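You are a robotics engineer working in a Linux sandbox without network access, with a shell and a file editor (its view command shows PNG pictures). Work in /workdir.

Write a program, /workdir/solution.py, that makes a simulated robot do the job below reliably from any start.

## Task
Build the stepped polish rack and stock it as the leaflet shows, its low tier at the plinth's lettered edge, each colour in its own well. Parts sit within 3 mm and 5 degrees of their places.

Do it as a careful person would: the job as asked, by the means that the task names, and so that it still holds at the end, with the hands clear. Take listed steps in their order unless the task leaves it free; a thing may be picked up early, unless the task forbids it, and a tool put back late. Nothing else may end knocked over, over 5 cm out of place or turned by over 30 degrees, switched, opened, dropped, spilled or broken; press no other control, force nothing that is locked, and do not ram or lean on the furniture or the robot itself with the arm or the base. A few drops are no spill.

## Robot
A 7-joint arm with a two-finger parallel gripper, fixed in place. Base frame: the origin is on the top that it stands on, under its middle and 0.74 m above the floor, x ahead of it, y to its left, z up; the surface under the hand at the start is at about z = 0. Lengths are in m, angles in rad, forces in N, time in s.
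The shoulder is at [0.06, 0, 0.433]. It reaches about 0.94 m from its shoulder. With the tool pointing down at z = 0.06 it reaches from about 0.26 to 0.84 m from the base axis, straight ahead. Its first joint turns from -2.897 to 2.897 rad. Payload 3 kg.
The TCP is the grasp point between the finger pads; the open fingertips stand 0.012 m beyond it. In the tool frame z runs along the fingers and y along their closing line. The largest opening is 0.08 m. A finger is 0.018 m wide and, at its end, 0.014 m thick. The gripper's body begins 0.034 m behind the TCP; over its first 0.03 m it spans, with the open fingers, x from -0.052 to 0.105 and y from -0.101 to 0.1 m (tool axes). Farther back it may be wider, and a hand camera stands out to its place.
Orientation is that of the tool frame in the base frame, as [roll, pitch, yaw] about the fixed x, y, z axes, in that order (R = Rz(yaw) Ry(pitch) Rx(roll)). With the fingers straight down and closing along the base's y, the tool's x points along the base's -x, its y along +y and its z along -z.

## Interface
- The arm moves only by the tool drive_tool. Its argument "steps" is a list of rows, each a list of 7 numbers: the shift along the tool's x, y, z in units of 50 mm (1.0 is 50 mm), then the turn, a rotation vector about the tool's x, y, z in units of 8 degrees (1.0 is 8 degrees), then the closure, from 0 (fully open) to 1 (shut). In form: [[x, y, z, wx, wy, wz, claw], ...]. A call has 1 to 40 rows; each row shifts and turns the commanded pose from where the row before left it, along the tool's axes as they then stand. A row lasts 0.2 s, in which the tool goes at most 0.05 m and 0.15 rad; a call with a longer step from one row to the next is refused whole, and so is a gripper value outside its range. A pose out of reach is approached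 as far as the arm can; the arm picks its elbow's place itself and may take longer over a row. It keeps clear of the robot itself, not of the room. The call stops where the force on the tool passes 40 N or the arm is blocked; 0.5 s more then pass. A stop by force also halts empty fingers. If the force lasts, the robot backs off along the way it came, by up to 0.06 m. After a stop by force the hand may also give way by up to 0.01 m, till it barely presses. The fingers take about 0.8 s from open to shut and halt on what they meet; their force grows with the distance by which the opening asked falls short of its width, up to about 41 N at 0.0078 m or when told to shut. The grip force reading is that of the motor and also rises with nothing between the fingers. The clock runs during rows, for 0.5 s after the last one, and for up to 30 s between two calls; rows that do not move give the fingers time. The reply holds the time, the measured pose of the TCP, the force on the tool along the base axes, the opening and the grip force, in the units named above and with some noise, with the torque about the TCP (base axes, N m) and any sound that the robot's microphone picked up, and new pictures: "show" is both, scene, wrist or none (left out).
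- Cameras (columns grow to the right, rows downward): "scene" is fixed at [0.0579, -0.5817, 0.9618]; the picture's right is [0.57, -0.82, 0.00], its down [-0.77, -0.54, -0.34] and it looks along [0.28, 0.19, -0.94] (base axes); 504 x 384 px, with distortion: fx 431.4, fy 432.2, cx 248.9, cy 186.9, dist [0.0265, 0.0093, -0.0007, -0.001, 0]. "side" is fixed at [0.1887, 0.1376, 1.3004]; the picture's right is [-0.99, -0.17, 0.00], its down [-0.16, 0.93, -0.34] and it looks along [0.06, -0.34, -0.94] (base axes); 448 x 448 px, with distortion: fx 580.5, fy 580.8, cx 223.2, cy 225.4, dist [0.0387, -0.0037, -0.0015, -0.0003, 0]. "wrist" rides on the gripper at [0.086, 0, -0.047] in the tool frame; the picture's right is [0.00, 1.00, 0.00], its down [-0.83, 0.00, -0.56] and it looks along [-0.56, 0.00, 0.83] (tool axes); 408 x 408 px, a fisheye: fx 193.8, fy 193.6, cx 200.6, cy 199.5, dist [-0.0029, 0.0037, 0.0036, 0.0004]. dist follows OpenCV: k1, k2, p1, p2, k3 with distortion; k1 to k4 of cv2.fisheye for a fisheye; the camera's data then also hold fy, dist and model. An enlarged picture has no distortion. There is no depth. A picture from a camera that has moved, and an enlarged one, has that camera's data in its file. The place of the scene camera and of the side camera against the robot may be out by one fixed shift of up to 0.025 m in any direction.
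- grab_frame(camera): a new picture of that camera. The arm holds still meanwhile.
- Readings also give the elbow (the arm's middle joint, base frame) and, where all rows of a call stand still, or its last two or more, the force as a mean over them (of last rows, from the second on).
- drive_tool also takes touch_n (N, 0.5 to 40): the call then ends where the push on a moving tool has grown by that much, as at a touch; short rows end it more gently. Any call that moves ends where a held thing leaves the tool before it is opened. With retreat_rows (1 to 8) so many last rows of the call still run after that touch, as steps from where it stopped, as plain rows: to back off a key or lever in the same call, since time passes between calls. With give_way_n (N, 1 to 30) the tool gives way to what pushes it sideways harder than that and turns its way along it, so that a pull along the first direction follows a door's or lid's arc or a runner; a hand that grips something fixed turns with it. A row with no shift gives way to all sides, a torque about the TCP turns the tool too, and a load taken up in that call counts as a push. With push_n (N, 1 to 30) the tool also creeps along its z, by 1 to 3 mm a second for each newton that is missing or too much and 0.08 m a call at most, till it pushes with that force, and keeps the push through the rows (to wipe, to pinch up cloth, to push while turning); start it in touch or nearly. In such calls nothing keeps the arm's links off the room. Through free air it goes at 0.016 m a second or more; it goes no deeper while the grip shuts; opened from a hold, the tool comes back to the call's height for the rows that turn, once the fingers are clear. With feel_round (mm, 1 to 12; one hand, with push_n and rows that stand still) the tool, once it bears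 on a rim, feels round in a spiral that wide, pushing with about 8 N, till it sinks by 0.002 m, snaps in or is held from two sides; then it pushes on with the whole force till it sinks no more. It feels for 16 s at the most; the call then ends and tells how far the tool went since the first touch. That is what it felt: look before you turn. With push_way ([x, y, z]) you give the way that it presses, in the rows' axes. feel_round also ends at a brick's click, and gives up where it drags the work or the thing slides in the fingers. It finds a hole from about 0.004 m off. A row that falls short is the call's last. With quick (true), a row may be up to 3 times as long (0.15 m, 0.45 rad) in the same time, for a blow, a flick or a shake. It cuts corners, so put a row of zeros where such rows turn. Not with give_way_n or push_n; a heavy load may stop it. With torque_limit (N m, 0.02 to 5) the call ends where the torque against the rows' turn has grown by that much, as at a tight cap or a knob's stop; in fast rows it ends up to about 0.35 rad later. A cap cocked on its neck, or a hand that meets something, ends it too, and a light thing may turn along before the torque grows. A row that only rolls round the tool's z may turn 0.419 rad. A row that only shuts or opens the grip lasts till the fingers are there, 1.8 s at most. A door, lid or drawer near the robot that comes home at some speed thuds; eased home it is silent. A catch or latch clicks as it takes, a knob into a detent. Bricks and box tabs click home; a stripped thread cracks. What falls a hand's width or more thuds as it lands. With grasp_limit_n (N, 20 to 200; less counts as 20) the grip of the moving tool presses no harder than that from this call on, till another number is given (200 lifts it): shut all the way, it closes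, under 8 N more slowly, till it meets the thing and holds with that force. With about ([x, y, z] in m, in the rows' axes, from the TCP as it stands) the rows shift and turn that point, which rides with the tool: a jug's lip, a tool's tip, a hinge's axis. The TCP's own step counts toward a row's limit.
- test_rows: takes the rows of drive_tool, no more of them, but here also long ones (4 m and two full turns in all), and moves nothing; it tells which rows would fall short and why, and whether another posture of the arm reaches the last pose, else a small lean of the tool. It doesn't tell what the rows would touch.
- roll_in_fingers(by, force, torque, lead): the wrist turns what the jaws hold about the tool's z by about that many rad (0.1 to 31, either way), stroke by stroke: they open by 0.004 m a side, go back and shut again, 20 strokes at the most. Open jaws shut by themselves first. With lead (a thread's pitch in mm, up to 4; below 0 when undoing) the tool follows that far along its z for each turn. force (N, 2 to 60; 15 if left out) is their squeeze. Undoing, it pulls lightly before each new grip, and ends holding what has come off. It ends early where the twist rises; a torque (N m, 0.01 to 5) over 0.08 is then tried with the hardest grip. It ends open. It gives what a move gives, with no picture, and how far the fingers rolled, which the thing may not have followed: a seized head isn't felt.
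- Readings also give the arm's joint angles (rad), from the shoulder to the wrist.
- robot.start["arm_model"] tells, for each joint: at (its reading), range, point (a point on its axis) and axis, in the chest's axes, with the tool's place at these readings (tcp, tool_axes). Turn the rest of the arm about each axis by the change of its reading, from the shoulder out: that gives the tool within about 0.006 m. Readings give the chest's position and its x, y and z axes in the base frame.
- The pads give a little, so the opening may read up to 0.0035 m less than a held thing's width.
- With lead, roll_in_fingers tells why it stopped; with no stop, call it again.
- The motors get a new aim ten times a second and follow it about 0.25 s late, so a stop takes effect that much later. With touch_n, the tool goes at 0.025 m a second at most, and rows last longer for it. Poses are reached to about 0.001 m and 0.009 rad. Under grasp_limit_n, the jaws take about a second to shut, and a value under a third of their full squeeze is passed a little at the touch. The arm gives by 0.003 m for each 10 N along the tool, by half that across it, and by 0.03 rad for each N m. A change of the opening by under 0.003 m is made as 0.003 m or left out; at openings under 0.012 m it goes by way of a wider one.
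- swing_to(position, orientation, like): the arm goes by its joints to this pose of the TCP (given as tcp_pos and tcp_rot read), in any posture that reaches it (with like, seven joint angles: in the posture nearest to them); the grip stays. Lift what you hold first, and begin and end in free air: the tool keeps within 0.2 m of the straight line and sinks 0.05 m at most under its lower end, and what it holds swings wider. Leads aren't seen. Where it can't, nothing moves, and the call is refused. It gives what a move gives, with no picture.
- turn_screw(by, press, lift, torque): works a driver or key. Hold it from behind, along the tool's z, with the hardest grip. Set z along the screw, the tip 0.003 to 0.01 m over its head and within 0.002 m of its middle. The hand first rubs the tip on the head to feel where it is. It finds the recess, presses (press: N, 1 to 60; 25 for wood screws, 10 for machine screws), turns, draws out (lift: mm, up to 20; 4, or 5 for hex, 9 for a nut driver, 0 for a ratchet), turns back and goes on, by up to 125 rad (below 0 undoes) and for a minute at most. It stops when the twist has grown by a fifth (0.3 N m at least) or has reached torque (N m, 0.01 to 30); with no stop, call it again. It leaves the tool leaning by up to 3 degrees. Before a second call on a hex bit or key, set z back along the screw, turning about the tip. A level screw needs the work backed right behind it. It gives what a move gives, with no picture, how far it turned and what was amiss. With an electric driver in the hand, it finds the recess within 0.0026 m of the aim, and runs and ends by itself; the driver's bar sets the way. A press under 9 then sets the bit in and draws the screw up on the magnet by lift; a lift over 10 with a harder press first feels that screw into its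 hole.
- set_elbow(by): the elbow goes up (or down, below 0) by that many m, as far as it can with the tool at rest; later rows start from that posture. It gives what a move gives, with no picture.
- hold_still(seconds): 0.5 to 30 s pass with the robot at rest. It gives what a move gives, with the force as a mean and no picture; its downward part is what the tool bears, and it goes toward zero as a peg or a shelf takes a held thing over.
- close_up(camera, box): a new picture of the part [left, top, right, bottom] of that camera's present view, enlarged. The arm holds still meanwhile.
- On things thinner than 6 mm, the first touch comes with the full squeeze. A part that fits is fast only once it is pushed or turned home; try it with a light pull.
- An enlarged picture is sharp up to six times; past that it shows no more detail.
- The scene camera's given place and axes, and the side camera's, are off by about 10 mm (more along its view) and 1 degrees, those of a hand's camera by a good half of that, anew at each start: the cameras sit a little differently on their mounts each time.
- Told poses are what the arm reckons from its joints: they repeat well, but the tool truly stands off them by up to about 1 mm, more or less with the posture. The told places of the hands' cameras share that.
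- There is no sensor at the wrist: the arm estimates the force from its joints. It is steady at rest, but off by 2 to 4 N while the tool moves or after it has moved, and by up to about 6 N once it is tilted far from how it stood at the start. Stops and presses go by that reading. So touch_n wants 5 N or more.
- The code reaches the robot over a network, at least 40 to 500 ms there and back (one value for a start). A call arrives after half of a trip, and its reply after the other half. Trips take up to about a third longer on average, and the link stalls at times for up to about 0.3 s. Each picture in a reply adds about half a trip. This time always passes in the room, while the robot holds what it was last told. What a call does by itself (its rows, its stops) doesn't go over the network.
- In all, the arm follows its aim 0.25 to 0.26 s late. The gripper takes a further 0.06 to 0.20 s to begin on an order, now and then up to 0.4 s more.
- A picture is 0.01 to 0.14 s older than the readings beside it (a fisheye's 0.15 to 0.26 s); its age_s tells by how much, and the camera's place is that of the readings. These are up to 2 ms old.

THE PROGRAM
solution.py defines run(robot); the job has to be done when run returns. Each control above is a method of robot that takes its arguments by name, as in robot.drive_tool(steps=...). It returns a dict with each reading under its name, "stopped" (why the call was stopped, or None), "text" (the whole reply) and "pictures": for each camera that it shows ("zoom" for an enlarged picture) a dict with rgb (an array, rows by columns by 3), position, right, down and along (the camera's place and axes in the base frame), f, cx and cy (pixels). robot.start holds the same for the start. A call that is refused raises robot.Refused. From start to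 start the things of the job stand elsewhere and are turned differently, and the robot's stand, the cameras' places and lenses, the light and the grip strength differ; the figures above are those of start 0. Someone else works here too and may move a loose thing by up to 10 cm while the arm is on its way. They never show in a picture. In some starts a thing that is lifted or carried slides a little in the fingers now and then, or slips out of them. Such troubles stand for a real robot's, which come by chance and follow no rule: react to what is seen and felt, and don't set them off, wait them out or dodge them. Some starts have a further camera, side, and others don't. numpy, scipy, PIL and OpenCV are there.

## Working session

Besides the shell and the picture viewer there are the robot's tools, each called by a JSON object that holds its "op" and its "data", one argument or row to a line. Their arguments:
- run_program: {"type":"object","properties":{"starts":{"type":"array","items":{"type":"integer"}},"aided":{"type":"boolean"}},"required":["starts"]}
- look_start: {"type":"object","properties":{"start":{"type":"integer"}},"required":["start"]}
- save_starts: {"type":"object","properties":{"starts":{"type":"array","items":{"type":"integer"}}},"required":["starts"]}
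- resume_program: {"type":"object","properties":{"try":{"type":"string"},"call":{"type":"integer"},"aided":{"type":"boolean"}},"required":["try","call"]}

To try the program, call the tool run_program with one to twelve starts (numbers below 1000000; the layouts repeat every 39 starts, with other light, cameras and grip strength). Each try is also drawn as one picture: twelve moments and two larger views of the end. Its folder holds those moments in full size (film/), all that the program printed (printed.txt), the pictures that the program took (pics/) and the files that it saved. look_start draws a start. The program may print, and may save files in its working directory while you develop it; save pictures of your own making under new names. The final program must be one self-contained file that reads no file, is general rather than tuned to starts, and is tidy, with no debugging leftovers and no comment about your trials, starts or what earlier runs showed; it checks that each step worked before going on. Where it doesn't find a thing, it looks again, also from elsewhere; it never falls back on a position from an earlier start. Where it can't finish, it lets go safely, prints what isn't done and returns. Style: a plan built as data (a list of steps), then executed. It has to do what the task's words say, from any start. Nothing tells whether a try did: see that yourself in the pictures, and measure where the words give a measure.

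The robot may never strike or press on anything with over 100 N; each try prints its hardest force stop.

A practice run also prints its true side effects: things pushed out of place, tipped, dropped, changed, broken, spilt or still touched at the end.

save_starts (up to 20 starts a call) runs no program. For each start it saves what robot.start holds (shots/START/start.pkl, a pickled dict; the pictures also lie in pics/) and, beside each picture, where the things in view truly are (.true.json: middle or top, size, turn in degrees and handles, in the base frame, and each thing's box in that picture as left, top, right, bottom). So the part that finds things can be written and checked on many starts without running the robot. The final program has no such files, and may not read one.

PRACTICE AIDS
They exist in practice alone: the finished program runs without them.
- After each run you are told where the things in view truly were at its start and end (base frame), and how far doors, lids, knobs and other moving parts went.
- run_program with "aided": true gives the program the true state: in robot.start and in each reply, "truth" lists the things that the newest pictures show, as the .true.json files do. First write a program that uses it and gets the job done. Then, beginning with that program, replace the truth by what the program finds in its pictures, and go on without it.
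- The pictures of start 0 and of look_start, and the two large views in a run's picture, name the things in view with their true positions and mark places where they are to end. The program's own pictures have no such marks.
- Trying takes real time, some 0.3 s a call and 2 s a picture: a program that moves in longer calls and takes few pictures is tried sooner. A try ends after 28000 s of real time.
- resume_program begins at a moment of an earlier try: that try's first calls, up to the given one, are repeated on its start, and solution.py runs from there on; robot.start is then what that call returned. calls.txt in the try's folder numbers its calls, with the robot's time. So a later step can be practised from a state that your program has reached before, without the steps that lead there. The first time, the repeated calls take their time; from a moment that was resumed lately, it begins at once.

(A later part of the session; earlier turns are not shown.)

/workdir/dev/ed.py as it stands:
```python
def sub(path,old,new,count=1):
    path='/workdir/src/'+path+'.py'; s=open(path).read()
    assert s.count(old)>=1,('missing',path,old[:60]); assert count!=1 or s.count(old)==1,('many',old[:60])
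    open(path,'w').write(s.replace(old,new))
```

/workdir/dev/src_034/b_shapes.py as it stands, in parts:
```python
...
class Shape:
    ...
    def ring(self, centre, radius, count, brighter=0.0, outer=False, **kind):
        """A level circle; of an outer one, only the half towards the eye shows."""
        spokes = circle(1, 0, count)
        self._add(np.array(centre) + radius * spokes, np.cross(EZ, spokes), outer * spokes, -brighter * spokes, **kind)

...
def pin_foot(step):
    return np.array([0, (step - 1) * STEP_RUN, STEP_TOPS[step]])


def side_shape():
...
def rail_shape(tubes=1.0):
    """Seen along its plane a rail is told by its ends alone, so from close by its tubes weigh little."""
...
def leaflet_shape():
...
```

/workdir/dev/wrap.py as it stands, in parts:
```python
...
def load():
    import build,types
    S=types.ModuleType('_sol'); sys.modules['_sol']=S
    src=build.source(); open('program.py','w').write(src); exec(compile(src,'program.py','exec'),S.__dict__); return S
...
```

```bash
cd /workdir/dev && python3 - <<'EOF'
from ed import sub
sub('b_shapes','''def side_shape():
    back, eased''','''def side_shape(close=False):
    """Seen along its plane a side has few edges that run across it, so from close by the rims of its pins count too."""
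    back, eased''')
sub('b_shapes','''        nose = np.array([0, (k - 1.5) * STEP_RUN, top])
''','''        for height in (0, 10.2 * MM) if close else ():
            shape.ring(pin_foot(k) + height * EZ, PIN_RADIUS, 16, outer=not height, tinted=1, weight=2)
        nose = np.array([0, (k - 1.5) * STEP_RUN, top])
''')
sub('b_shapes','LEAFLET, RAIL.close = leaflet_shape(), rail_shape(0.1)','LEAFLET, SIDE.close, RAIL.close = leaflet_shape(), side_shape(close=True), rail_shape(0.1)')
EOF
sed -n 140,273p ../src/h_bench.py; cat ../src/d_finding.py
```

```text
            before = self.built["plinth"].pose
            whole = Shape("rack", [solid + HOMES[name] for name, b in self.built.items() for solid in b.shape.screens])
            for name, body in self.built.items():
                whole.include(body.shape, HOMES[name])
            for pose, _ in Chart(wide(views), before[:3, 3], 0.2, self.white).sweep(whole, np.eye(4), "", 4):
                self.place_rack(min((pose @ end for end in spins(2)), key=lambda pose: gap(before, pose)[1]))
                self.measure_rack(views)
                if not self.rack_lost:
                    self.ground += list(carry(self.built["plinth"].pose, PLINTH.corners))
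                    return
            self.place_rack(before)

    # ---- loose things

    def settle(self, shape, colour, pose, views):
        """The body that fits the views best near a pose, on the top or on a tray."""
        scene = [b for b in self.bodies if np.linalg.norm(b.place - pose[:3, 3]) < 0.3]
        strays = {RAIL: (0, -6, 6), LEAFLET: (0, -7, 7, -14, 14)}.get(shape, (0,))
        ends = spins(2) if shape is TIER else [shift(stray * MM) for stray in strays]
        floors = [TRAY_FLOOR] if shape is RAIL and pose[2, 2] > 0.9 else [0, TRAY_FLOOR]
        tried = [Body(shape, shape.lowered(pose, floor) @ end, colour) for floor in floors for end in ends]
        for body in tried:
            fit([upright(body, (4, 4, 0.3), (0.05, 0.05, 3))], views, scene + body.holders, (5, 4, 2.5, 1.5, 1))
        return max(tried, key=lambda body: body.support)

    def refitted(self, part, shape, views, reaches):
        """A copy of a loose part, fitted afresh to the views."""
        scene = [b for b in self.bodies if b is not part] + part.holders
        floors = [0, TRAY_FLOOR] if part.shape is BOTTLE and not part.views else [part.shape.underside(part.pose)]
        tilt = 2 if part.astray and part.shape is RAIL else 0.1
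        leeway = (4, 3) if part.views else ((4, 4, 0.5), (tilt, tilt, 3))
        strays = (0, -0.006, 0.006, -0.012, 0.012) if shape is RAIL.close else (0,)
        tried = [Body(shape, shape.lowered(part.pose, floor) @ shift(stray), part.colour) for floor in floors for stray in strays]
        for body in tried:
            fit([upright(body, *leeway)], views + list(part.views), scene, reaches)
            body.pose = shape.lowered(body.pose, max(0, shape.underside(body.pose)))
            judge(body, views, scene + [body])
        return max(tried, key=lambda body: body.support - 10 * np.linalg.norm((body.place - part.place)[:2]))

    def confirm(self, part, views):
        """Fits a part to near views; tells whether it is there, and forgets it if not."""
        body = self.refitted(part, part.shape.close if part.lean < 0.5 else part.shape, views, (6, 4, 2.5, 1.5, 1, 0.7))
        others = [b for b in self.bodies if b is not part]
        there = body.support > 0.4 and (not part.colour or colour_share(body, views, others, self.white) > 0.1)
        say("   confirm", (body.place - part.place) * 1000, "%.2f" % body.support, part.colour and "%.2f" % colour_share(body, views, others, self.white))
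        if there:
            part.pose = body.pose
        else:
            self.doubt(part)
        return there

    def review(self, views, but=None):
        """Checks the loose things near the camera and forgets those that the views show to be gone."""
        for part in [b for b in self.loose if b.shape is not LEAFLET and b is not but]:
            if any(np.linalg.norm((part.place - view.pose[:3, 3])[:2]) < 0.2 for view in views):
                body = self.refitted(part, part.shape, views, (4, 2.5, 1.5))
                say("   review", part.shape.name, part.colour, (body.place - part.place) * 1000, "%.2f %.0f" % (body.support, body.evidence))
                if body.support < 0.25 and body.evidence > 0.3 * len(part.shape.samples):
                    self.lose(part)

    def admit(self, body, views, least_support):
        """Takes a body for a missing thing, if it is a good likeness and nothing else is known to be there."""
        disproved = sum(b.shape is body.shape and np.linalg.norm(b.place - body.place) < 0.008 for b in self.phantoms) > 1
        averted = body.shape is LEAFLET and unit(body.pose[:2, 1]) @ body.pose[:2, 3] < 0.3
        if (body.support > least_support and (body.shape, body.colour) in self.missing() and not disproved and not averted
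                and not overlap(body, self.bodies) and (not body.colour or colour_share(body, views, self.bodies, self.white) > 0.15)):
            body.lead = self.last_seen.get((body.shape, body.colour))
            self.loose.append(body)

    def discover(self, views, centre, reach, sure=0.0):
        """Adds the missing things that the views show resting in their usual way within reach of a centre."""
        sorts = self.missing()
        if self.built:
            views = [view.unexplained(self.bodies) for view in views]
        chart = Chart(wide(views), centre, reach, self.white, 0.27 if (LEAFLET, "") in sorts else 0.14)
        for shape, colour in sorts:
            count, least_score, least_support = STOCK[shape]
            found = [(score, self.settle(shape, colour, pose, views)) for rest in shape.rests
                     for pose, score in chart.sweep(shape, rest, colour, count + 1) if score > 0.75 * least_score]
            for score, body in sorted(found, key=lambda pair: -pair[0] - pair[1].support):
                if body.evidence > 0.25 * len(shape.samples):
                    self.admit(body, views, max(least_support + max(0, least_score - score), sure))

    def rummage(self, views, centre, reach, sort):
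        """Bodies of a sort that the views may show within reach of a centre, however they lie or lean; the likeliest first."""
        (shape, colour), clue = sort, sort[0].clue
        scene = [b for b in self.bodies if np.linalg.norm((b.place - centre)[:2]) < reach + 0.15]
        solids = Solids([(b.pose, b.shape.screens) for b in scene])
        top = max([0.06] + [carry(b.pose, b.shape.corners)[:, 2].max() + 0.02 for b in scene if b.shape in (TIER, SIDE)])
        views = [view.unexplained(scene) for view in views]
        chart = Chart(wide(views), centre, reach, self.white, 0.11, scene)
        guesses = [guess for lean in clue.leans for floor in np.arange(-0.004, top, 0.012 if clue is shape else 0.008)
                   for guess in chart.sweep(clue, clue.lowered(lean @ shift(*-clue.middle), floor), colour, 2)]

        def plausible(body, leeway):
            depth = min(shape.underside(body.pose), solids.gap_to(Solids([(np.eye(4), shape.screens)]), body.pose))
            return -leeway < depth < 0.016 + leeway and not overlap(body, scene)

        bodies, begun = [], []
        for pose, score in sorted(guesses, key=lambda guess: -guess[1]):
            ends = carry(pose, clue.corners)
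            if len(bodies) > 160 or any(np.linalg.norm(ends - other, axis=1).max() < 0.012 for other in begun):
                continue
            begun.append(ends)
            for body in (Body(shape, pose @ setting, colour, astray=True) for setting in shape.settings):
                if plausible(body, 0.012):
                    fit([upright(body, 5, 8)], views, scene, (6, 5, 4, 2.5, 1.5, 1))
                    bodies.append(body)
                    body.rank, body.score = len(begun), score  # DEV
        return sorted((body for body in bodies if plausible(body, 0.005)), key=lambda body: -body.merit)

    def add_landmarks(self, view):
        """Adds the plinth and the tiers that one view shows, however far off the camera's told pose is."""
        chart = Chart([view], view.pose[:3, 3], 0.42, self.white)
        for shape, floor in ((PLINTH, 0), (TIER, TRAY_FLOOR)):
            count, least_score, least_support = STOCK[shape]
            for pose, score in chart.sweep(shape, np.eye(4), "", count):
                body = Body(shape, shift(z=floor) @ pose)
                if score > least_score and (shape, "") in self.missing() and not overlap(body, self.bodies):
                    trial = Body(shape, body.pose)
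                    fit([upright(trial, (10, 10, 12), (1, 1, 3))], [view], (), (6, 4, 2.5, 1.5, 1))
                    if trial.support > least_support:
                        self.loose.append(body)

    def calibrate(self, views, mount, reaches):
        """Finds how the camera sits on the hand from the plinth and the tiers, and what white looks like."""
        marks = [b for b in self.bodies if b.shape in (PLINTH, TIER)]
        for body in marks:
            body.pose = level(*body.pose[:2, 3], 0 if body.shape is PLINTH else TRAY_FLOOR, yaw_of(body.pose))
        fit([upright(b, (20, 20, 0.3 if b.shape is PLINTH else 2), (0.05, 0.05, 5)) for b in marks], views, self.bodies, reaches, mount)
        spots = [carry(b.pose, (x, y, TIER_TOP)) for b in self.all_of(TIER) for x in (-0.07, -0.0235, 0.0235, 0.07) for y in (-0.006, 0.006)]
        if spots:
            shown = [view.colours(view.pixels(np.array(spots)))[view.sees(np.array(spots), self.bodies)] for view in views]
            self.white = np.median(np.vstack(shown + [self.white]), 0)


# ---------------------------------------------------------------- finding things

# Tones by hue and its leeway (degrees), range of saturation, and range of log brightness against a tier's white.
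TONES = {"red": (31, 11, (0.5, 9), (-9, 9)), "orange": (55, 8, (0.58, 9), (-9, 9)), "yellow": (83, 9, (0.46, 9), (-9, 9)),
         "green": (157, 22, (0.25, 9), (-9, 9)), "teal": (-154, 18, (0.28, 9), (-9, 9)), "blue": (-108, 15, (0.47, 9), (-9, 9)),
         "purple": (-59, 18, (0.28, 9), (-9, 9)), "pink": (3, 18, (0.17, 0.5), (-0.85, 9)), "black": (0, 999, (-9, 0.25), (-9, -1.2)),
         "wood": (68, 14, (0.22, 9), (-9, 9)), "brass": (75, 14, (0.2, 9), (-0.9, 9)), "white": (0, 999, (-9, 0.17), (-0.6, 9))}
CELL = 2.5 * MM
THIRDS = np.full((1, 3), 1 / 3)


def tone_of(rgb, name):
    """How well colours, with white at one, match a tone: from 0 to 1."""
    def within(value, limits, softness):
        return np.clip(0.5 + np.minimum(value - limits[0], limits[1] - value) / softness, 0, 1)

    hue, leeway, saturation, brightness = TONES[name]
    red, green, blue = np.moveaxis(np.log(rgb + 0.03), -1, 0)
    a, b = (red - green) / math.sqrt(2), (red + green - 2 * blue) / math.sqrt(6)
    return (within(wrap(np.arctan2(b, a) - hue * DEG) / DEG, (-leeway, leeway), 8) * within(np.hypot(a, b), saturation, 0.14)
            * within((red + green + blue) / 3, brightness, 0.35))


def glint(view):
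    """Where a whole picture shows something narrow that is yellower than its surroundings, as brass is even on wood."""
    red, green, blue = np.moveaxis(np.log(cv2.GaussianBlur(view.image, (0, 0), 1.0) + 14), -1, 0)
    yellow = cv2.morphologyEx(green - blue - 0.3 * (red - green), cv2.MORPH_TOPHAT, cv2.getStructuringElement(cv2.MORPH_ELLIPSE, (13, 13)))
    return cv2.dilate(np.clip(yellow / 0.2 - 0.3, 0, 1) * view.open, np.ones((3, 3)))


class Chart:
    """Views laid over one another on level planes, in a square of cells round a centre, with a margin to it.
    A place may be hidden by known bodies in some of the views without loss."""

    def __init__(self, views, centre, reach, white, margin=0.14, known=()):
        self.views, self.white = views, np.float32(white)
        self.count, self.margin = int(2 * reach / CELL), int(margin / CELL)
        self.corner = np.asarray(centre[:2]) - reach
        self.layers, self.tones = {}, {}
        self.masks, self.pictures = [], [np.dstack([view.rgb, np.uint8(255 * glint(view))]) for view in views]
        for view in views:
            pixels = np.stack(np.meshgrid(*(np.arange(0.5, side, 2) for side in view.size)), -1)
            far = carry(view.pose, 2 * view.rays(pixels.reshape(-1, 2)))
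            shown = view.framed(pixels) & (view.clear(far) == 1).reshape(pixels.shape[:2])
            maps = [ndimage.binary_erosion(shown, iterations=2, border_value=1), 2 * view.clear(far, known).reshape(shown.shape)]
            self.masks.append(np.dstack([cv2.resize(np.float32(part), tuple(view.size)) for part in maps] + [view.open]))

    def layer(self, z):
        """The views' colours and shares at this height, and the mean maps of their edges."""
        if z not in self.layers:
            steps = np.arange(-self.margin, self.count + self.margin) * CELL
            points = np.stack(np.meshgrid(self.corner[0] + steps, self.corner[1] + steps, [z], indexing="ij"), -1)[:, :, 0]
            colours, shares, edges, whole = [], [], 0, 0
            for view, mask, picture in zip(self.views, self.masks, self.pictures):
                pixels = view.pixels(points).astype(np.float32)
                sight = view.pose[:3, 3] - points
                sharpness = np.clip(view.focal[0] * CELL * sight[..., 2] / dot(sight, sight), 0, 1.5).astype(np.float32)
                shown, depth, fresh = cv2.split(cv2.remap(mask, pixels, None, cv2.INTER_LINEAR))
                whole = whole + shown * sharpness ** 2
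                shares.append(shown * sharpness ** 2 * (dot(sight, sight) < (depth + 0.006) ** 2))
                smooth = cv2.GaussianBlur(picture, (0, 0), max(0.3, 0.3 * view.focal[0] * CELL / max(sight[0, 0, 2], 0.05)))
                colours.append(cv2.remap(smooth, pixels, None, cv2.INTER_LINEAR))
                gx, gy = np.gradient(cv2.GaussianBlur(np.log(colours[-1][..., :3] / self.white + 0.1), (0, 0), 0.6), axis=(0, 1))
                lx, ly, xx, yy, xy = (cv2.transform(part, THIRDS) for part in (gx, gy, gx * gx, gy * gy, gx * gy))
                size, energy = np.sqrt(lx * lx + ly * ly + 0.1 ** 2), xx + yy + 0.05 ** 2
                edges = edges + shares[-1] * fresh * np.array([lx / size, ly / size, (xx - yy) / energy, 2 * xy / energy])
            total = np.maximum(sum(shares), 0.6 * whole) + 0.1
            self.layers[z] = colours, [(share / total).astype(np.float16) for share in shares], edges / total
        return self.layers[z]

    def tone(self, z, name):
        if (z, name) not in self.tones:
            colours, shares, _ = self.layer(z)
            matches = [c[..., 3] / np.float32(255) if name == "glint" else tone_of(c[..., :3] / self.white, name) for c in colours]
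            self.tones[z, name] = sum(share * match for share, match in zip(shares, matches)).astype(np.float32)
        return self.tones[z, name]

    def sweep(self, shape, rest, colour, count):
        """The count likeliest poses of a shape that rests in this way, with their scores."""
        def height(point):
            return round((point[2] + TRAY_FLOOR / 2) / 0.004) * 0.004

        above = carry(inverse(rest), EZ * 10)
        points, tangents, bright, weight, _ = shape.edges(above)
        steepest = 0.1 if np.abs(rest[2, :3]).max() > 0.999 else 0.85
        keep = np.flatnonzero((np.abs(tangents @ rest[2, :3]) < steepest) & (weight > 0) & (clear_share(points, above, shape.screens, 0.5 * MM) == 1))
        keep = keep[::max(1, len(keep) // 50)]
        worth = (0.3 if shape is BOTTLE else 0.6 if shape.patches else 1.0) * weight[keep] / weight[keep].sum()
        points, spin_flat = carry(rest, points[keep]), rest[0, :3] + 1j * rest[1, :3]
        terms = []
        for point, along, lit, w in zip(points, tangents[keep] @ spin_flat, bright[keep] @ spin_flat, worth):
            maps, across = self.layer(height(point))[2], 1j * along / abs(along)
            pair, phase, power = (maps[:2], across * np.sign((lit / across).real), 1) if lit else (maps[2:], across ** 2, 2)
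            terms += [(point, pair[0], w * phase, power), (point, pair[1], -1j * w * phase, power)]
        for point, tone, w in shape.patches:
            point = carry(rest, point)
            terms.append((point, self.tone(height(np.maximum(point, 0)), colour if tone == "polish" else tone), w, 0))
        points, charts, phases, powers = zip(*terms)
        spots, phases, powers = np.array(points) @ (1, 1j, 0) / CELL, np.array(phases), np.array(powers)
        radius = np.linalg.norm(carry(rest, shape.corners)[:, :2], axis=1).max()
        yaws = [0.0] if radius < 0.02 else np.linspace(0, 2 * math.pi, int(2 * math.pi * radius / 0.006), endpoint=False)
        best, best_yaw = np.zeros((2, self.count, self.count), np.float32)
        for yaw in yaws:
            spun = np.round(spots * np.exp(1j * yaw)) + self.margin * (1 + 1j)
            cells = np.clip([spun.real, spun.imag], 0, 2 * self.margin).astype(int).T.tolist()
            score = np.zeros_like(best)
            for (i, j), chart, w in zip(cells, charts, (phases * np.exp(1j * yaw * powers)).real.tolist()):
                cv2.scaleAdd(chart[i:i + self.count, j:j + self.count], w, score, score)
            best_yaw[score > best] = yaw
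            best = np.maximum(best, score)
        peaks = np.argwhere((best == cv2.dilate(best, np.ones((13, 13)))) & (best > 0.1))
        peaks = sorted(map(tuple, peaks), key=lambda peak: -best[peak])[:count]
        return [(level(*(self.corner + np.array(peak) * CELL), 0, best_yaw[peak]) @ rest, float(best[peak])) for peak in peaks]


def upright(body, shifts, turns):
    """Lets a body move about the upright axes through its middle."""
    return Freedom([body], shift(*body.place), spread(shifts, turns))


def overlap(body, others):
    """Whether so much of a body lies within others that it cannot be a thing of its own."""
    points = carry(body.pose, body.shape.samples[::3, :3])
    balls = np.c_[points, np.zeros(len(points))][:, None]
    fellows = [b for b in others if b.shape is body.shape]
    return any(np.mean(Solids([(b.pose, b.shape.solids) for b in group]).gap_to_balls(balls) < near) > share
               for group, near, share in ((others, 3 * MM, 0.5), (fellows, MM, 0.3)))


def colour_share(bottle, views, scene, white):
    """How much of what shows of a bottle's belly has its colour."""
    points = carry(bottle.pose, np.vstack([circle(0.0105, z, 12) for z in (0.012, 0.026)]))
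    screens = [b for b in scene if b is not bottle] + [Body(Shape("cap", BOTTLE.screens[1::2]), bottle.pose)]
    shown = np.vstack([view.colours(view.pixels(points))[view.sees(points, screens)] for view in views])
    return tone_of(shown / white, bottle.colour).sum() / (len(shown) + 1)
```

```bash
cd /workdir && cp dev/devsol.py solution.py && cat solution.py
```

```text
import sys; sys.path.insert(0,'/workdir/dev')
import wrap
def run(robot):
    S=wrap.load(); wrap.make(S)[0](robot)
```

{"op": "run_program", "data": {
  "starts": [112,114,115,116,149],
  "aided": true
}}

```text
start 112: the program ran to its end; ended at 907 s after 542 calls; force stops 0; side effects: none; picture: runs/035_start112/film.png
truly, at the start (base frame, m): rack plinth middle [0.322, -0.252, 0.01], turned -91.0 degrees; stepped side middle [0.405, -0.003, 0.066], turned 179.0 degrees; stepped side middle [0.455, -0.004, 0.066], turned 179.0 degrees; rack tier middle [0.203, 0.001, 0.016], turned -91.0 degrees; guard rail middle [0.384, -0.547, 0.026], turned -91.0 degrees; gel polish middle [0.197, -0.563, 0.042], turned 124.0 degrees; gel polish middle [0.325, -0.612, 0.042], turned -91.0 degrees; gel polish middle [0.257, -0.464, 0.042], turned 179.0 degrees; rack tier middle [0.277, 0.0, 0.016], turned -91.0 degrees; guard rail middle [0.419, -0.548, 0.026], turned -91.0 degrees; gel polish middle [0.267, -0.61, 0.042], turned -91.0 degrees; gel polish middle [0.212, -0.477, 0.042], turned -91.0 degrees; gel polish middle [0.327, -0.546, 0.042], turned -91.0 degrees; rack tier middle [0.351, -0.002, 0.016], turned -91.0 degrees; guard rail middle [0.454, -0.548, 0.026], turned -91.0 degrees; gel polish middle [0.261, -0.534, 0.042], turned 18.0 degrees
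truly, at the end (base frame, m): rack plinth middle [0.322, -0.253, 0.01], turned -91.0 degrees; stepped side middle [0.324, -0.168, 0.065], turned -91.0 degrees; stepped side middle [0.321, -0.338, 0.065], turned -91.0 degrees; rack tier middle [0.373, -0.253, 0.118], turned -91.0 degrees; guard rail middle [0.257, -0.252, 0.063], turned -91.0 degrees; gel polish middle [0.278, -0.205, 0.079], turned 47.0 degrees; gel polish middle [0.277, -0.252, 0.079], turned -48.0 degrees; gel polish middle [0.276, -0.299, 0.079], turned -168.0 degrees; rack tier middle [0.323, -0.253, 0.084], turned -91.0 degrees; guard rail middle [0.307, -0.253, 0.098], turned -91.0 degrees; gel polish middle [0.327, -0.206, 0.114], turned -44.0 degrees; gel polish middle [0.326, -0.254, 0.114], turned 14.0 degrees; gel polish middle [0.326, -0.301, 0.114], turned -2.0 degrees; rack tier middle [0.273, -0.252, 0.049], turned -91.0 degrees; guard rail middle [0.358, -0.253, 0.133], turned -91.0 degrees; gel polish middle [0.378, -0.207, 0.149], turned 77.0 degrees
The rack is built and stocked.

start 114: the program ran to its end; ended at 843 s after 562 calls; force stops 0; side effects: none; picture: runs/035_start114/film.png
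truly, at the start (base frame, m): rack plinth middle [0.364, -0.234, 0.01], turned 92.0 degrees; stepped side middle [0.399, 0.061, 0.066], turned 178.0 degrees; stepped side middle [0.449, 0.059, 0.066], turned 178.0 degrees; rack tier middle [0.197, 0.068, 0.016], turned -92.0 degrees; guard rail middle [0.38, -0.48, 0.026], turned -90.0 degrees; gel polish middle [0.207, -0.48, 0.042], turned -90.0 degrees; gel polish middle [0.323, -0.546, 0.042], turned -90.0 degrees; gel polish middle [0.265, -0.414, 0.042], turned -90.0 degrees; rack tier middle [0.271, 0.065, 0.016], turned -92.0 degrees; guard rail middle [0.415, -0.48, 0.026], turned -90.0 degrees; gel polish middle [0.265, -0.546, 0.042], turned -90.0 degrees; gel polish middle [0.12, -0.4, 0.034], turned -1.0 degrees; gel polish middle [0.322, -0.471, 0.042], turned -163.0 degrees; rack tier middle [0.345, 0.063, 0.016], turned -92.0 degrees; guard rail middle [0.45, -0.48, 0.026], turned -90.0 degrees; gel polish middle [0.275, -0.474, 0.042], turned 89.0 degrees
truly, at the end (base frame, m): rack plinth middle [0.364, -0.234, 0.01], turned 92.0 degrees; stepped side middle [0.366, -0.319, 0.065], turned 92.0 degrees; stepped side middle [0.36, -0.149, 0.065], turned 92.0 degrees; rack tier middle [0.313, -0.235, 0.118], turned 92.0 degrees; guard rail middle [0.379, -0.233, 0.098], turned -88.0 degrees; gel polish middle [0.41, -0.279, 0.079], turned 48.0 degrees; gel polish middle [0.409, -0.232, 0.079], turned 123.0 degrees; gel polish middle [0.408, -0.186, 0.079], turned -10.0 degrees; rack tier middle [0.363, -0.234, 0.084], turned 92.0 degrees; guard rail middle [0.429, -0.231, 0.063], turned -88.0 degrees; gel polish middle [0.361, -0.281, 0.114], turned -163.0 degrees; gel polish middle [0.359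, -0.234, 0.114], turned 108.0 degrees; gel polish middle [0.357, -0.188, 0.114], turned -131.0 degrees; rack tier middle [0.413, -0.232, 0.049], turned 92.0 degrees; guard rail middle [0.329, -0.234, 0.133], turned -88.0 degrees; gel polish middle [0.31, -0.283, 0.149], turned 168.0 degrees
The rack is built and stocked.

start 115: the program ran to its end; ended at 790 s after 559 calls; force stops 0; side effects: none; picture: runs/035_start115/film.png
truly, at the start (base frame, m): rack plinth middle [0.329, -0.225, 0.01], turned -84.0 degrees; stepped side middle [0.389, 0.059, 0.066], turned 178.0 degrees; stepped side middle [0.439, 0.057, 0.066], turned 178.0 degrees; rack tier middle [0.187, 0.064, 0.016], turned -92.0 degrees; guard rail middle [0.38, -0.48, 0.026], turned -90.0 degrees; gel polish middle [0.069, -0.412, 0.034], turned 132.0 degrees; gel polish middle [0.323, -0.546, 0.042], turned -90.0 degrees; gel polish middle [0.265, -0.414, 0.042], turned -90.0 degrees; rack tier middle [0.261, 0.062, 0.016], turned -92.0 degrees; guard rail middle [0.415, -0.48, 0.026], turned -90.0 degrees; gel polish middle [0.244, -0.552, 0.042], turned 165.0 degrees; gel polish middle [0.195, -0.399, 0.042], turned -32.0 degrees; gel polish middle [0.323, -0.48, 0.042], turned -90.0 degrees; rack tier middle [0.335, 0.06, 0.016], turned -92.0 degrees; guard rail middle [0.45, -0.48, 0.026], turned -90.0 degrees; gel polish middle [0.276, -0.463, 0.042], turned 20.0 degrees
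truly, at the end (base frame, m): rack plinth middle [0.329, -0.225, 0.01], turned -84.0 degrees; stepped side middle [0.321, -0.141, 0.065], turned -84.0 degrees; stepped side middle [0.338, -0.31, 0.065], turned -84.0 degrees; rack tier middle [0.378, -0.22, 0.118], turned -84.0 degrees; guard rail middle [0.362, -0.222, 0.133], turned -84.0 degrees; gel polish middle [0.278, -0.183, 0.079], turned -101.0 degrees; gel polish middle [0.283, -0.23, 0.079], turned 7.0 degrees; gel polish middle [0.288, -0.277, 0.079], turned 33.0 degrees; rack tier middle [0.329, -0.226, 0.084], turned -84.0 degrees; guard rail middle [0.313, -0.228, 0.098], turned -84.0 degrees; gel polish middle [0.328, -0.179, 0.114], turned -158.0 degrees; gel polish middle [0.332, -0.226, 0.114], turned 83.0 degrees; gel polish middle [0.337, -0.272, 0.114], turned -38.0 degrees; rack tier middle [0.279, -0.23, 0.049], turned -84.0 degrees; guard rail middle [0.263, -0.232, 0.063], turned -84.0 degrees; gel polish middle [0.377, -0.173, 0.149], turned 102.0 degrees
The rack is built and stocked.

start 116: the program ran to its end; ended at 925 s after 544 calls; force stops 0; side effects: none; picture: runs/035_start116/film.png
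truly, at the start (base frame, m): rack plinth middle [0.31, -0.359, 0.01], turned -94.0 degrees; stepped side middle [0.392, -0.088, 0.066], turned 178.0 degrees; stepped side middle [0.442, -0.09, 0.066], turned 178.0 degrees; rack tier middle [0.19, -0.08, 0.016], turned -92.0 degrees; guard rail middle [0.38, -0.63, 0.026], turned -90.0 degrees; gel polish middle [0.074, -0.571, 0.034], turned 131.0 degrees; gel polish middle [0.323, -0.696, 0.042], turned -90.0 degrees; gel polish middle [0.265, -0.564, 0.042], turned -90.0 degrees; rack tier middle [0.264, -0.083, 0.016], turned -92.0 degrees; guard rail middle [0.415, -0.63, 0.026], turned -90.0 degrees; gel polish middle [0.265, -0.696, 0.042], turned -90.0 degrees; gel polish middle [0.207, -0.564, 0.042], turned -90.0 degrees; gel polish middle [0.323, -0.63, 0.042], turned -90.0 degrees; rack tier middle [0.338, -0.085, 0.016], turned -92.0 degrees; guard rail middle [0.45, -0.63, 0.026], turned -90.0 degrees; gel polish middle [0.223, -0.622, 0.042], turned 94.0 degrees
truly, at the end (base frame, m): rack plinth middle [0.31, -0.359, 0.01], turned -94.0 degrees; stepped side middle [0.315, -0.274, 0.065], turned -93.0 degrees; stepped side middle [0.305, -0.444, 0.065], turned -94.0 degrees; rack tier middle [0.36, -0.362, 0.118], turned -94.0 degrees; guard rail middle [0.344, -0.362, 0.133], turned -94.0 degrees; gel polish middle [0.266, -0.308, 0.079], turned 82.0 degrees; gel polish middle [0.263, -0.355, 0.079], turned -47.0 degrees; gel polish middle [0.261, -0.402, 0.079], turned -52.0 degrees; rack tier middle [0.309, -0.359, 0.084], turned -94.0 degrees; guard rail middle [0.293, -0.358, 0.098], turned -94.0 degrees; gel polish middle [0.316, -0.312, 0.114], turned -31.0 degrees; gel polish middle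 [0.313, -0.358, 0.114], turned -32.0 degrees; gel polish middle [0.31, -0.405, 0.114], turned -4.0 degrees; rack tier middle [0.26, -0.355, 0.049], turned -93.0 degrees; guard rail middle [0.244, -0.354, 0.063], turned -93.0 degrees; gel polish middle [0.367, -0.315, 0.149], turned 119.0 degrees
The rack is built and stocked.

start 149: the program ran to its end; ended at 954 s after 588 calls; force stops 0; side effects: none; picture: runs/035_start149/film.png
truly, at the start (base frame, m): rack plinth middle [0.34, -0.293, 0.01], turned -90.0 degrees; stepped side middle [0.399, -0.041, 0.066], turned 177.0 degrees; stepped side middle [0.449, -0.044, 0.066], turned 177.0 degrees; rack tier middle [0.197, -0.029, 0.016], turned -93.0 degrees; guard rail middle [0.38, -0.58, 0.026], turned -90.0 degrees; gel polish middle [0.074, -0.499, 0.034], turned 50.0 degrees; gel polish middle [0.323, -0.646, 0.042], turned -90.0 degrees; gel polish middle [0.265, -0.514, 0.042], turned -90.0 degrees; rack tier middle [0.271, -0.033, 0.016], turned -93.0 degrees; guard rail middle [0.415, -0.58, 0.026], turned -90.0 degrees; gel polish middle [0.222, -0.651, 0.042], turned 22.0 degrees; gel polish middle [0.189, -0.513, 0.042], turned 102.0 degrees; gel polish middle [0.323, -0.58, 0.042], turned -90.0 degrees; rack tier middle [0.345, -0.038, 0.016], turned -93.0 degrees; guard rail middle [0.45, -0.58, 0.026], turned -90.0 degrees; gel polish middle [0.265, -0.58, 0.042], turned -90.0 degrees
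truly, at the end (base frame, m): rack plinth middle [0.34, -0.293, 0.01], turned -90.0 degrees; stepped side middle [0.34, -0.378, 0.065], turned -90.0 degrees; stepped side middle [0.34, -0.208, 0.065], turned -90.0 degrees; rack tier middle [0.39, -0.292, 0.118], turned -90.0 degrees; guard rail middle [0.323, -0.292, 0.098], turned -90.0 degrees; gel polish middle [0.294, -0.246, 0.079], turned -130.0 degrees; gel polish middle [0.294, -0.293, 0.079], turned 3.0 degrees; gel polish middle [0.294, -0.341, 0.079], turned -63.0 degrees; rack tier middle [0.34, -0.292, 0.084], turned -90.0 degrees; guard rail middle [0.373, -0.292, 0.133], turned -90.0 degrees; gel polish middle [0.344, -0.246, 0.114], turned 50.0 degrees; gel polish middle [0.344, -0.293, 0.114], turned -149.0 degrees; gel polish middle [0.344, -0.339, 0.114], turned -44.0 degrees; rack tier middle [0.29, -0.293, 0.049], turned -90.0 degrees; guard rail middle [0.275, -0.294, 0.063], turned -90.0 degrees; gel polish middle [0.393, -0.245, 0.149], turned -43.0 degrees
middle tier: the fingers did not close on the part
The rack is built and stocked.
```

```bash
cd /workdir && cat dev/brief.sh; for r in runs/035_*; do echo $r; grep -c "lowered" $r/log.txt; grep -E "^PRINT|narrows|STRAIGHTEN|REFUSED" $r/log.txt | cut -c1-150; grep "lowered: short" $r/log.txt | awk '{printf "%s ", $3}'; echo; tail -1 $r/log.txt; done; grep -n -B14 -A25 "did not close" runs/035_start149/log.txt | cut -c1-230
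```

```text
#!/bin/bash
# brief.sh NNN : the notable lines of a batch's logs
for d in /workdir/runs/$1_*; do echo "== $(basename $d) $(grep ^real $d/log.txt) refused $(grep -c REFUSED $d/log.txt)"
grep -E "PRINT|STRAIGHTEN|TRUTH|INJECT|examined|Error|stopped|TILT.*: [4-9]$|rack share 0\.[0-4]" $d/log.txt | grep -v "changed by as much" | cut -c1-${2:-150}; done
runs/035_start112
19
PRINT The rack is built and stocked.
1.0 0.8 0.4 0.1 -0.4 0.1 3.0 7.7 -1.8 -0.5 0.2 0.2 0.4 -0.5 -1.3 -0.5 -0.3 0.8 -0.3 
real 1246 s, cpu 215, rss 679 MB, clock 907, calls 542
runs/035_start114
19
   #36 swing_to REFUSED it found no way there; nothing moved from [0.059, -0.346, 0.023, 2.899, 0.01, 0.59, 1.679] to [-0.33, 0.25, -0.393, 2.697, 0.4
PRINT The rack is built and stocked.
1.1 1.1 0.8 0.2 0.0 0.1 0.7 -0.8 -0.8 0.6 0.3 -0.1 0.1 -0.1 0.4 0.4 -0.2 0.1 0.3 
real 1234 s, cpu 233, rss 699 MB, clock 843, calls 561
runs/035_start115
20
   #86 swing_to REFUSED it found no way there; nothing moved from [0.457, 0.494, 0.042, 2.642, 1.995, -0.021, 0.099] to [-0.717, -0.436, -0.126, 2.784
   #165 swing_to REFUSED it found no way there; nothing moved from [0.836, 0.38, -0.714, 2.784, -2.51, -0.511, -0.478] to [-0.09, 0.433, 0.204, 2.812,
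   #165 swing_to REFUSED it found no way there; nothing moved from [0.836, 0.38, -0.714, 2.784, -2.51, -0.511, -0.478] to [0.373, 0.406, -0.255, 2.798
   STRAIGHTEN
PRINT The rack is built and stocked.
1.1 0.8 0.3 11.2 10.9 0.8 -0.2 0.1 1.4 -0.2 0.0 0.7 0.3 0.2 -0.0 -0.5 -0.3 -0.6 0.5 0.2 
real 1169 s, cpu 215, rss 682 MB, clock 790, calls 556
runs/035_start116
18
PRINT The rack is built and stocked.
1.8 0.7 0.4 0.2 -0.8 -0.0 1.1 -0.4 -0.8 -0.9 -0.0 0.2 -0.0 -1.1 -0.7 -0.5 0.5 -0.7 
real 1498 s, cpu 491, rss 972 MB, clock 925, calls 544
runs/035_start149
18
PRINT middle tier: the fingers did not close on the part
   STRAIGHTEN
   STRAIGHTEN
PRINT The rack is built and stocked.
1.0 1.1 0.6 0.5 -0.5 -0.1 1.8 0.1 -0.8 0.7 0.4 0.7 -0.3 -0.3 0.1 -0.2 0.7 0.7 
real 1460 s, cpu 400, rss 846 MB, clock 954, calls 588
95-   #109 drive_tool t=342 F=[0.4, -1.8, -0.8] w=0.0467 stopped in row 8: the force on the tool changed by as much as was asked; the com at [0.2904, -0.2921, 0.0548] []
96-   lowered: short 0.6 [0.4, -1.8, -0.8]
97-   fit fit_rack #115: plinth [ 0.2  0.2 -0.4 -0.1  0.2  1.1] 0.69 0.88 0.88 
98-   rack share 0.76 of 293
99-   fit measure_rack #115: side [ 0.  -0.   0.   0.   0.  -1.1] 0.93 | side [-0.1 -0.  -0.   0.1  0.   1.3] 0.88 
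100-   fit seated #115: tier [ 0.2 -0.2  0.6  2.3  3.1  2.6] 0.96 
101-   seated? low tier [ 0.14 -0.19  0.64  2.27  3.07  2.57] 0.96 358
102-STEP middle tier #115 t=347
103-  take #115 t=347 tier  [270.87 -33.4   16.62] w 47 tool z [ 0.  0. -1.] at [20.  0. 13.] cost 2.8 0.4 [-0.8   0.47  0.21  2.77 -2.33  0.13  0.22]
104-   #116 off goal by 1.1 mm 0.003 rad [-1.    0.15 -0.3 ] [-1.23 -0.26  0.36  2.81  0.17  0.59 -2.6 ]
105-   fit refitted #122: tier [ 0.2  0.3 -0.2  0.2 -0.1  1.2] 0.98 
106-   confirm [ 0.2   0.34 -0.21] 0.98 
107-   fit refitted #120: tier [ 0.2 -0.4  0.3  0.1  0.5  1.6] 0.94 
108-   review tier  [ 0.23 -0.43  0.31] 0.94 260
109:PRINT middle tier: the fingers did not close on the part
110-STEP middle tier #128 t=368
111-   fit refitted #139: tier [-0.5 -0.2 -0.1  0.5  0.6  1.6] 0.97 
112-   review tier  [-0.49 -0.16 -0.06] 0.97 1119
113-STEP middle tier #139 t=385
114-  take #139 t=385 tier  [350.2  -39.23  15.87] w 67 tool z [-0.   -0.14 -0.99] at [ 0.    5.67 19.38] cost 0.2 0.2 [-0.01  0.39 -0.07  2.86  0.08  0.04 -0.25]
115-   fit refitted #145: tier [ 0.2  0.5  0.   0.2 -1.1 -0.8] 0.98 
116-   confirm [0.17 0.52 0.04] 0.98 
117-   fit refitted #143: tier [-0.3  0.5 -0.4  0.3  0.2  1.6] 0.98 
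118-   review tier  [-0.28  0.47 -0.41] 0.98 173
119-   took w 63.8 F 26.9
120-   fit fitted #160: tier [-0.5  0.1 -0.1 -0.   3.9  1.4] 0.69 
121-   fit fitted #160: tier [-0.1  0.1 -3.1 -0.   3.9  1.4] 0.69 
122-   fit fitted #160: tier [   5.5   -0.5   -2.5   -9.1 -314.3   -4.8] 0.34 
123-   fit fitted #160: tier [ -0.6  -0.4   3.3   1.8 162.4   3. ] 0.38 
124-   fit fitted #160: tier [ -0.8  -0.3  -2.6   2.8 163.    2. ] 0.39 
125-   fit fitted #160: tier [ -1.1   1.3   4.8  -4.4  -3.2 -19.6] 0.07 
126-   fit fitted #160: tier [-0.5  0.1 -0.1 -0.1 73.6  1.4] 0.69 
127-   fit fitted #160: tier [-0.3  0.1 -3.1 -0.1 73.6  1.3] 0.69 
128-   fit fitted #160: tier [   4.4    0.1   -1.   -17.3 -266.1   -8.9] 0.32 
129-   fit fitted #160: tier [ -1.5  -0.4   3.5   2.4 230.3   2.3] 0.38 
130-   fit fitted #160: tier [ -2.1  -0.3  -2.6   2.8 230.3   2. ] 0.38 
131-   fit fitted #160: tier [  1.    0.8   3.4  -6.1 -10.8  -4.1] 0.09 
132-   fit fitted #160: tier [ -0.5   0.1  -0.1  -0.  -65.8   1.4] 0.69 
133-   fit fitted #160: tier [  0.1   0.1  -3.1  -0.  -65.8   1.4] 0.69 
134-   fit fitted #160: tier [   3.5    0.3   -2.1   -0.4 -355.3   -1.7] 0.23 
```

```bash
cd /workdir && python3 - <<'EOF'
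import pickle
C=pickle.load(open('runs/035_start149/calls.pkl','rb'))
for n,name,d in C:
    if 120<=n<=130 or 145<=n<=156: print(n,name,d['clock'],d['tcp_pos'],d['force'],d['gripper_width'],d['stopped'])
EOF
grep -v "fit fitted" runs/035_start149/log.txt | sed -n 118,160p | cut -c1-200; grep -h "took w" runs/03[1-5]*/log.txt | awk '{print int($3/5)*5, $3, $5}' | sort -n | awk '{a[$1]=a[$1]" "$2"/"$3} END{for(k in a) print k, substr(a[k],1,900)}'
```

```text
123 drive_tool 360.1 [0.2703, -0.0531, 0.0537] [-0.8, -1.0, 1.5] 0.0528 None
124 drive_tool 361.9 [0.2699, -0.0529, 0.029] [0.0, -0.8, 0.8] 0.0528 None
125 drive_tool 363.3 [0.2701, -0.0527, 0.0224] [0.7, 0.0, 0.7] 0.0528 None
126 drive_tool 364.6 [0.27, -0.0527, 0.0216] [0.6, -1.2, 0.7] 0.0 None
127 drive_tool 366.1 [0.27, -0.0527, 0.0216] [0.5, -1.2, 0.7] 0.0536 None
128 drive_tool 367.8 [0.2696, -0.0527, 0.0513] [0.2, 0.0, 0.0] 0.0536 None
129 drive_tool 370.3 [0.2703, -0.0524, 0.1016] [-0.6, -0.3, 0.1] 0.0536 None
130 swing_to 374.6 [0.3329, 0.005, 0.2387] [-0.5, -1.3, 1.9] 0.0536 None
146 drive_tool 396.5 [0.3558, -0.0384, 0.0598] [-0.3, 0.0, -0.3] 0.0764 None
147 drive_tool 398.1 [0.3561, -0.0381, 0.0341] [-1.2, -1.3, 1.6] 0.0764 None
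148 drive_tool 399.5 [0.3555, -0.038, 0.0278] [-0.7, -1.3, 1.3] 0.0764 None
149 drive_tool 401.0 [0.3557, -0.0384, 0.0281] [0.3, -1.6, 0.9] 0.0638 None
150 drive_tool 402.4 [0.3554, -0.0381, 0.0477] [0.5, -0.7, -0.4] 0.0638 None
151 drive_tool 403.3 [0.3552, -0.0386, 0.0882] [0.4, -0.2, 0.5] 0.0638 None
152 drive_tool 405.1 [0.3553, -0.0384, 0.1682] [0.3, -0.4, -0.7] 0.0638 None
153 swing_to 407.3 [0.3359, -0.2924, 0.1718] [0.3, -1.0, 0.1] 0.0638 None
154 drive_tool 408.7 [0.3362, -0.2919, 0.1472] [-0.5, -0.3, -0.3] 0.0638 None
155 hold_still 409.8 [0.3361, -0.2919, 0.1469] [-0.6, -0.3, -0.5] 0.0638 None
   took w 63.8 F 26.7
   grip slid [-0.07  0.   -0.14  1.26  4.02 -1.59] w 63.8 sup 0.90
   fit fit_rack #212: plinth [-0.3  0.5  0.3 -0.1  0.4  1.3] 0.47 0.75 0.86 0.10 0.87 
   rack share 0.77 of 1013
   fit measure_rack #212: side [ 0.4 -0.5 -0.1  0.5  0.3 -2.2] 0.88 | side [ 0.  -0.2 -0.1  0.   0.   2.2] 0.89 
   #214 drive_tool t=495 F=[0.5, 0.0, 1.7] w=0.0638 stopped in row 8: the force on the tool changed by as much as was asked; the com at [0.3959, -0.2921, 0.1306] []
   lowered: short -0.1 [0.5, 0.0, 1.7]
   fit fit_rack #220: plinth [ 0.2  0.1  0.3 -0.1 -0.   0.1] 0.59 0.84 0.91 0.95 0.00 
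   rack share 0.76 of 278
   fit measure_rack #220: side [-0. -0.  0. -0.  0. -0.] 0.84 | side [ 0.   0.  -0.   0.2  0.3  0.1] 0.91 
   fit seated #220: tier [ 0.4 -0.1  0.1 -3.6  1.3 -1.2] 0.83 
   seated? top tier [ 0.35 -0.1   0.12 -3.55  1.28 -1.21] 0.83 373
STEP rail of the low tier #220 t=500
   fit refitted #229: rail [  0.8  -3.3  -1.4  -0.1   0.  -30.6] 0.78 
   review rail  [ 0.75 -3.25 -1.4 ] 0.78 428
   fit refitted #229: rail [ 2.7 -2.3 -1.5 -0.   0.  -1.1] 0.82 
   review rail  [ 2.7  -2.32 -1.5 ] 0.82 423
   fit refitted #229: bottle [-0.8  1.8  0.1  0.1  0.2 -2. ] 0.38 
   fit refitted #229: bottle [-0.4  1.5 -0.1  0.2 -0.  -9.8] 0.59 
   review bottle orange [-0.44  1.48 -0.11] 0.59 406
   fit refitted #229: bottle [-2.3  1.7  0.1  0.  -0.1 -3.1] 0.45 
   fit refitted #229: bottle [-0.6  1.  -0.2  0.1  0.2 -0. ] 0.61 
   review bottle yellow [-0.62  0.96 -0.13] 0.61 268
   fit refitted #229: bottle [-0.9  0.5  0.1 -0.2  0.   1.4] 0.27 
   fit refitted #229: bottle [ 0.1  1.5 -0.2  0.  -0.1  2.4] 0.63 
   review bottle green [ 0.05  1.49 -0.28] 0.63 408
   fit refitted #229: bottle [ 0.4 -0.4 -0.  -0.1  0.1  1.2] 0.47 
   fit refitted #229: bottle [-0.4  0.5 -0.  -0.   0.   1.6] 0.64 
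   review bottle teal [-0.39  0.48  0.01] 0.64 136
   fit refitted #229: bottle [ -0.5   0.    0.2  -0.2   0.4 -23.2] 0.41 
   fit refitted #229: bottle [-0.6  1.2 -0.2 -0.3  0.1 -4.3] 0.61 
   review bottle blue [-0.63  1.17 -0.11] 0.61 399
   fit refitted #229: bottle [-2.  -0.4  0.3  0.   0.  -1.7] 0.45 
   fit refitted #229: bottle [-0.1  1.1 -0.1 -0.1 -0.  -5.8] 0.62 
   review bottle purple [-0.07  1.13 -0.03] 0.62 398
   fit refitted #229: bottle [-0.1  0.3  0.  -0.3  0.1  1.2] 0.39 
   fit refitted #229: bottle [ 0.   0.   0.  -0.3  0.1 -2.5] 0.58 
   review bottle black [ 0.01  0.01 -0.09] 0.58 356
   TRUTH guard rail [ 380. -580.   26.] yaw -90.0 tilt 0 [0.008, 0.045] nearest known 8 mm
STEP rail of the low tier #229 t=516
  take #229 t=516 rail  [ 450.15 -579.15   26.04] w 5 tool z [ 0.    0.09 -1.  ] at [15.   -0.65 41.97] cost 0.2 1.4 [-1.02  0.94  0.03  1.51  0.08  0.65 -2.64]
   fit refitted #235: rail [-0.4 -0.8 -0.1 -0.   0.   2.6] 0.70 
   fit refitted #235: rail [-0.4 -6.6 -0.2 -0.1  0.   2.7] 0.71 
0  3.6/41.0 3.6/41.0 3.6/41.2 3.7/35.1 3.7/38.5 3.7/39.0 3.7/39.5 3.7/40.9 3.7/42.8 3.8/27.3 3.8/35.5 3.9/24.8 3.9/38.5 4.0/21.8 4.0/32.1 4.0/40.4 4.0/40.6 4.0/43.1 4.0/43.5 4.1/21.2 4.1/34.9 4.1/34.9 4.1/36.0 4.1/36.1 4.1/39.0 4.1/39.3 4.1/39.5 4.1/39.5 4.2/25.7 4.2/26.5 4.2/27.0 4.2/29.4 4.2/29.8 4.2/30.3 4.2/39.0 4.3/20.7 4.3/21.3 4.3/21.4 4.3/21.8 4.3/22.5 4.3/22.5 4.3/22.6 4.3/32.3 4.3/32.4 4.4/24.8 4.4/25.0 4.4/26.0 4.4/26.1
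5  9.5/39.6 9.6/30.2 9.6/32.0 9.6/32.3 9.6/35.2 9.6/35.3 9.6/41.2 9.6/41.5 9.7/35.7 9.7/36.3 9.7/39.0 9.7/39.0 9.7/39.0 9.7/39.2 9.7/40.0 9.7/40.5 9.7/40.9 9.7/42.6 9.7/43.0 9.7/43.0 9.7/43.7 9.8/20.9 9.8/21.2 9.8/29.9 9.9/21.4 9.9/21.6 9.9/21.6 9.9/22.0 9.9/25.1 9.9/25.3 9.9/25.7 9.9/26.4 9.9/26.5 9.9/26.7 9.9/26.8
10  13.6/22.2 13.9/21.7 13.9/21.7 13.9/22.0 13.9/32.2 13.9/41.1 13.9/42.9 13.9/43.2 14.0/40.8 14.0/41.2 14.0/41.5 14.1/34.7 14.1/34.8 14.1/34.8 14.1/34.9 14.1/35.2 14.1/35.2 14.1/35.2 14.1/35.3 14.1/38.6 14.1/39.3 14.1/40.0 14.1/41.1 14.1/42.4 14.1/42.7 14.1/43.0 14.1/43.0 14.1/43.0 14.1/43.2 14.1/43.2 14.1/43.2 14.1/43.4 14.2/30.5 14.2/35.5 14.2/35.8 14.2/35.9 14.2/35.9 14.2/35.9 14.2/35.9 14.2/36.0 14.2/36.2 14.2/38.6 14.2/38.8 14.2/38.8 14.2/38.9 14.2/39.0 14.2/39.1 14.2/39.2 14.2/39.4 14.2/40.6 14.2/40.8 14.2/40.8 14.2/41.0 14.2/41.2 14.2/41.3 14.3/21.4 14.3/21.4 14.3/21.4 14.3/21.7 14.3/21.8 14.3/21.8 14.3/21.8 14.3/21.9 14.3/22.0 14.3/22.4 14.3/22.5 14.3/24.8 14.3/24.9 14.3/25.0 14.3/25.1 14.3/25.4 14.3/25.6 14.3/25.8 14.3/26.0 14.3/26.0 14.3/26.1 14.3/26.4 14.3/26.6 14.3/26.6 14.3/31.4 14.3/31.8 14.3/31.8 14.3/31.9 14.3/31.9 14.3/31.9 14.3/32.3 14.3/32.4 14.3/35.9 14.3/38.4 14.3/38.8
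15  15.2/0.0
45  46.4/38.4 46.5/21.5 46.5/40.8 46.5/40.9 46.6/35.0 46.6/35.0 46.6/35.9 46.6/38.4 46.6/38.4 46.6/38.6 46.6/39.7 46.6/40.1 46.6/40.6 46.6/40.7 46.6/41.0 46.6/42.4 46.6/42.8 46.6/43.4 46.7/24.8 46.7/25.0 46.7/26.5 46.7/35.5 46.7/39.4 46.8/21.1 46.8/21.2 46.8/21.7 46.8/21.9 46.8/21.9 46.8/26.0 46.8/26.2 46.8/30.0 46.8/30.3 46.8/31.5 46.8/32.3 46.9/25.0
60  63.6/34.6 63.6/43.1 63.7/35.6 63.7/35.9 63.7/40.8 63.7/41.1 63.8/20.6 63.8/26.7 63.8/26.9 63.8/26.9 63.8/29.9 63.8/38.7 63.8/38.8 63.8/39.3 63.8/39.8 63.8/40.4 63.9/21.6 63.9/21.6 63.9/21.9 63.9/22.1 63.9/24.9 63.9/32.0 64.0/26.0 64.0/26.2 64.0/30.4
```

```bash
cd /workdir && grep -E "^  take|TRUTH" runs/035_start149/log.txt | cut -c1-150 | head -12; cd dev; rm -f ../view/a.png; grep -E "^1[23][0-9] " ../runs/035_start149/calls.txt | grep -E "grab|close"; OMP_NUM_THREADS=1 python3 show.py 035_start149 2 p120 p132
```

```text
  take #26 t=202 side  [448.32 -43.54  66.24] w 10 tool z [-0. -0. -1.] at [ 0. 34. 88.] cost 0.9 0.2 [-0.24  0.22  0.03  2.73 -0.04  0.2   1.46]
  take #54 t=270 side  [398.59 -40.93  66.25] w 10 tool z [-0. -0. -1.] at [ 0. 34. 88.] cost 0.2 0.3 [-0.25  0.14  0.02  2.87 -0.03  0.12  1.43]
  take #82 t=307 tier  [344.5  -37.78  16.64] w 47 tool z [ 0.  0. -1.] at [ 0.  0. 13.] cost 2.8 0.4 [-0.42  0.49 -0.    2.65 -1.91 -0.   -0.02]
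  take #115 t=347 tier  [270.87 -33.4   16.62] w 47 tool z [ 0.  0. -1.] at [20.  0. 13.] cost 2.8 0.4 [-0.8   0.47  0.21  2.77 -2.33  0.13  0.22]
  take #139 t=385 tier  [350.2  -39.23  15.87] w 67 tool z [-0.   -0.14 -0.99] at [ 0.    5.67 19.38] cost 0.2 0.2 [-0.01  0.39 -0.07  2.86  0.08  0.0
  take #168 t=430 tier  [197.42 -28.94  16.57] w 67 tool z [ 0.   -0.5  -0.87] at [-0.   10.   20.64] cost 2.9 0.2 [-0.22  0.33 -0.01  3.03 -0.27  0.3
  take #191 t=467 tier  [248.39 -32.19  16.35] w 67 tool z [ 0.   -0.14 -0.99] at [-0.    5.67 19.38] cost 1.1 1.4 [-0.44  0.42 -0.06  2.85 -1.87  0.0
   TRUTH guard rail [ 380. -580.   26.] yaw -90.0 tilt 0 [0.008, 0.045] nearest known 8 mm
  take #229 t=516 rail  [ 450.15 -579.15   26.04] w 5 tool z [ 0.    0.09 -1.  ] at [15.   -0.65 41.97] cost 0.2 1.4 [-1.02  0.94  0.03  1.51  0.08  0
  take #264 t=557 rail  [ 379.14 -571.99   26.53] w 5 tool z [ 0. -0. -1.] at [30.  -0.  31.5] cost 1.5 0.3 [-1.03  0.78 -0.01  1.85  0.02  0.51  0.49
  take #296 t=594 rail  [ 412.37 -577.06   26.67] w 5 tool z [ 0.    0.09 -1.  ] at [15.   0.  34.5] cost 0.4 0.2 [-0.96  0.86 -0.04  1.66 -0.07  0.67
  take #349 t=650 bottle red [  72.1  -498.85   34.07] w 15 tool z [ 0. -0. -1.] at [ 0.  0. 57.] cost 0.2 0.4 [-1.51  0.51 -0.03  2.36  0.06  0.28  1
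120 358.0 s grab_frame
121 358.2 s close_up
122 358.3 s close_up
133 377.4 s grab_frame
136 381.2 s grab_frame
139 384.8 s grab_frameTraceback (most recent call last):
  File "/workdir/dev/show.py", line 26, in <module>
    ims.append(cv2.resize(cv2.imread(pics(run)[int(a[1:])]),None,fx=2,fy=2,interpolation=cv2.INTER_CUBIC)); continue
                                     ~~~~~~~~~^^^^^^^^^^^^
KeyError: 132
```

View /workdir/view/a.png

```text
The path /workdir/view/a.png does not exist. Please provide a valid path.
```

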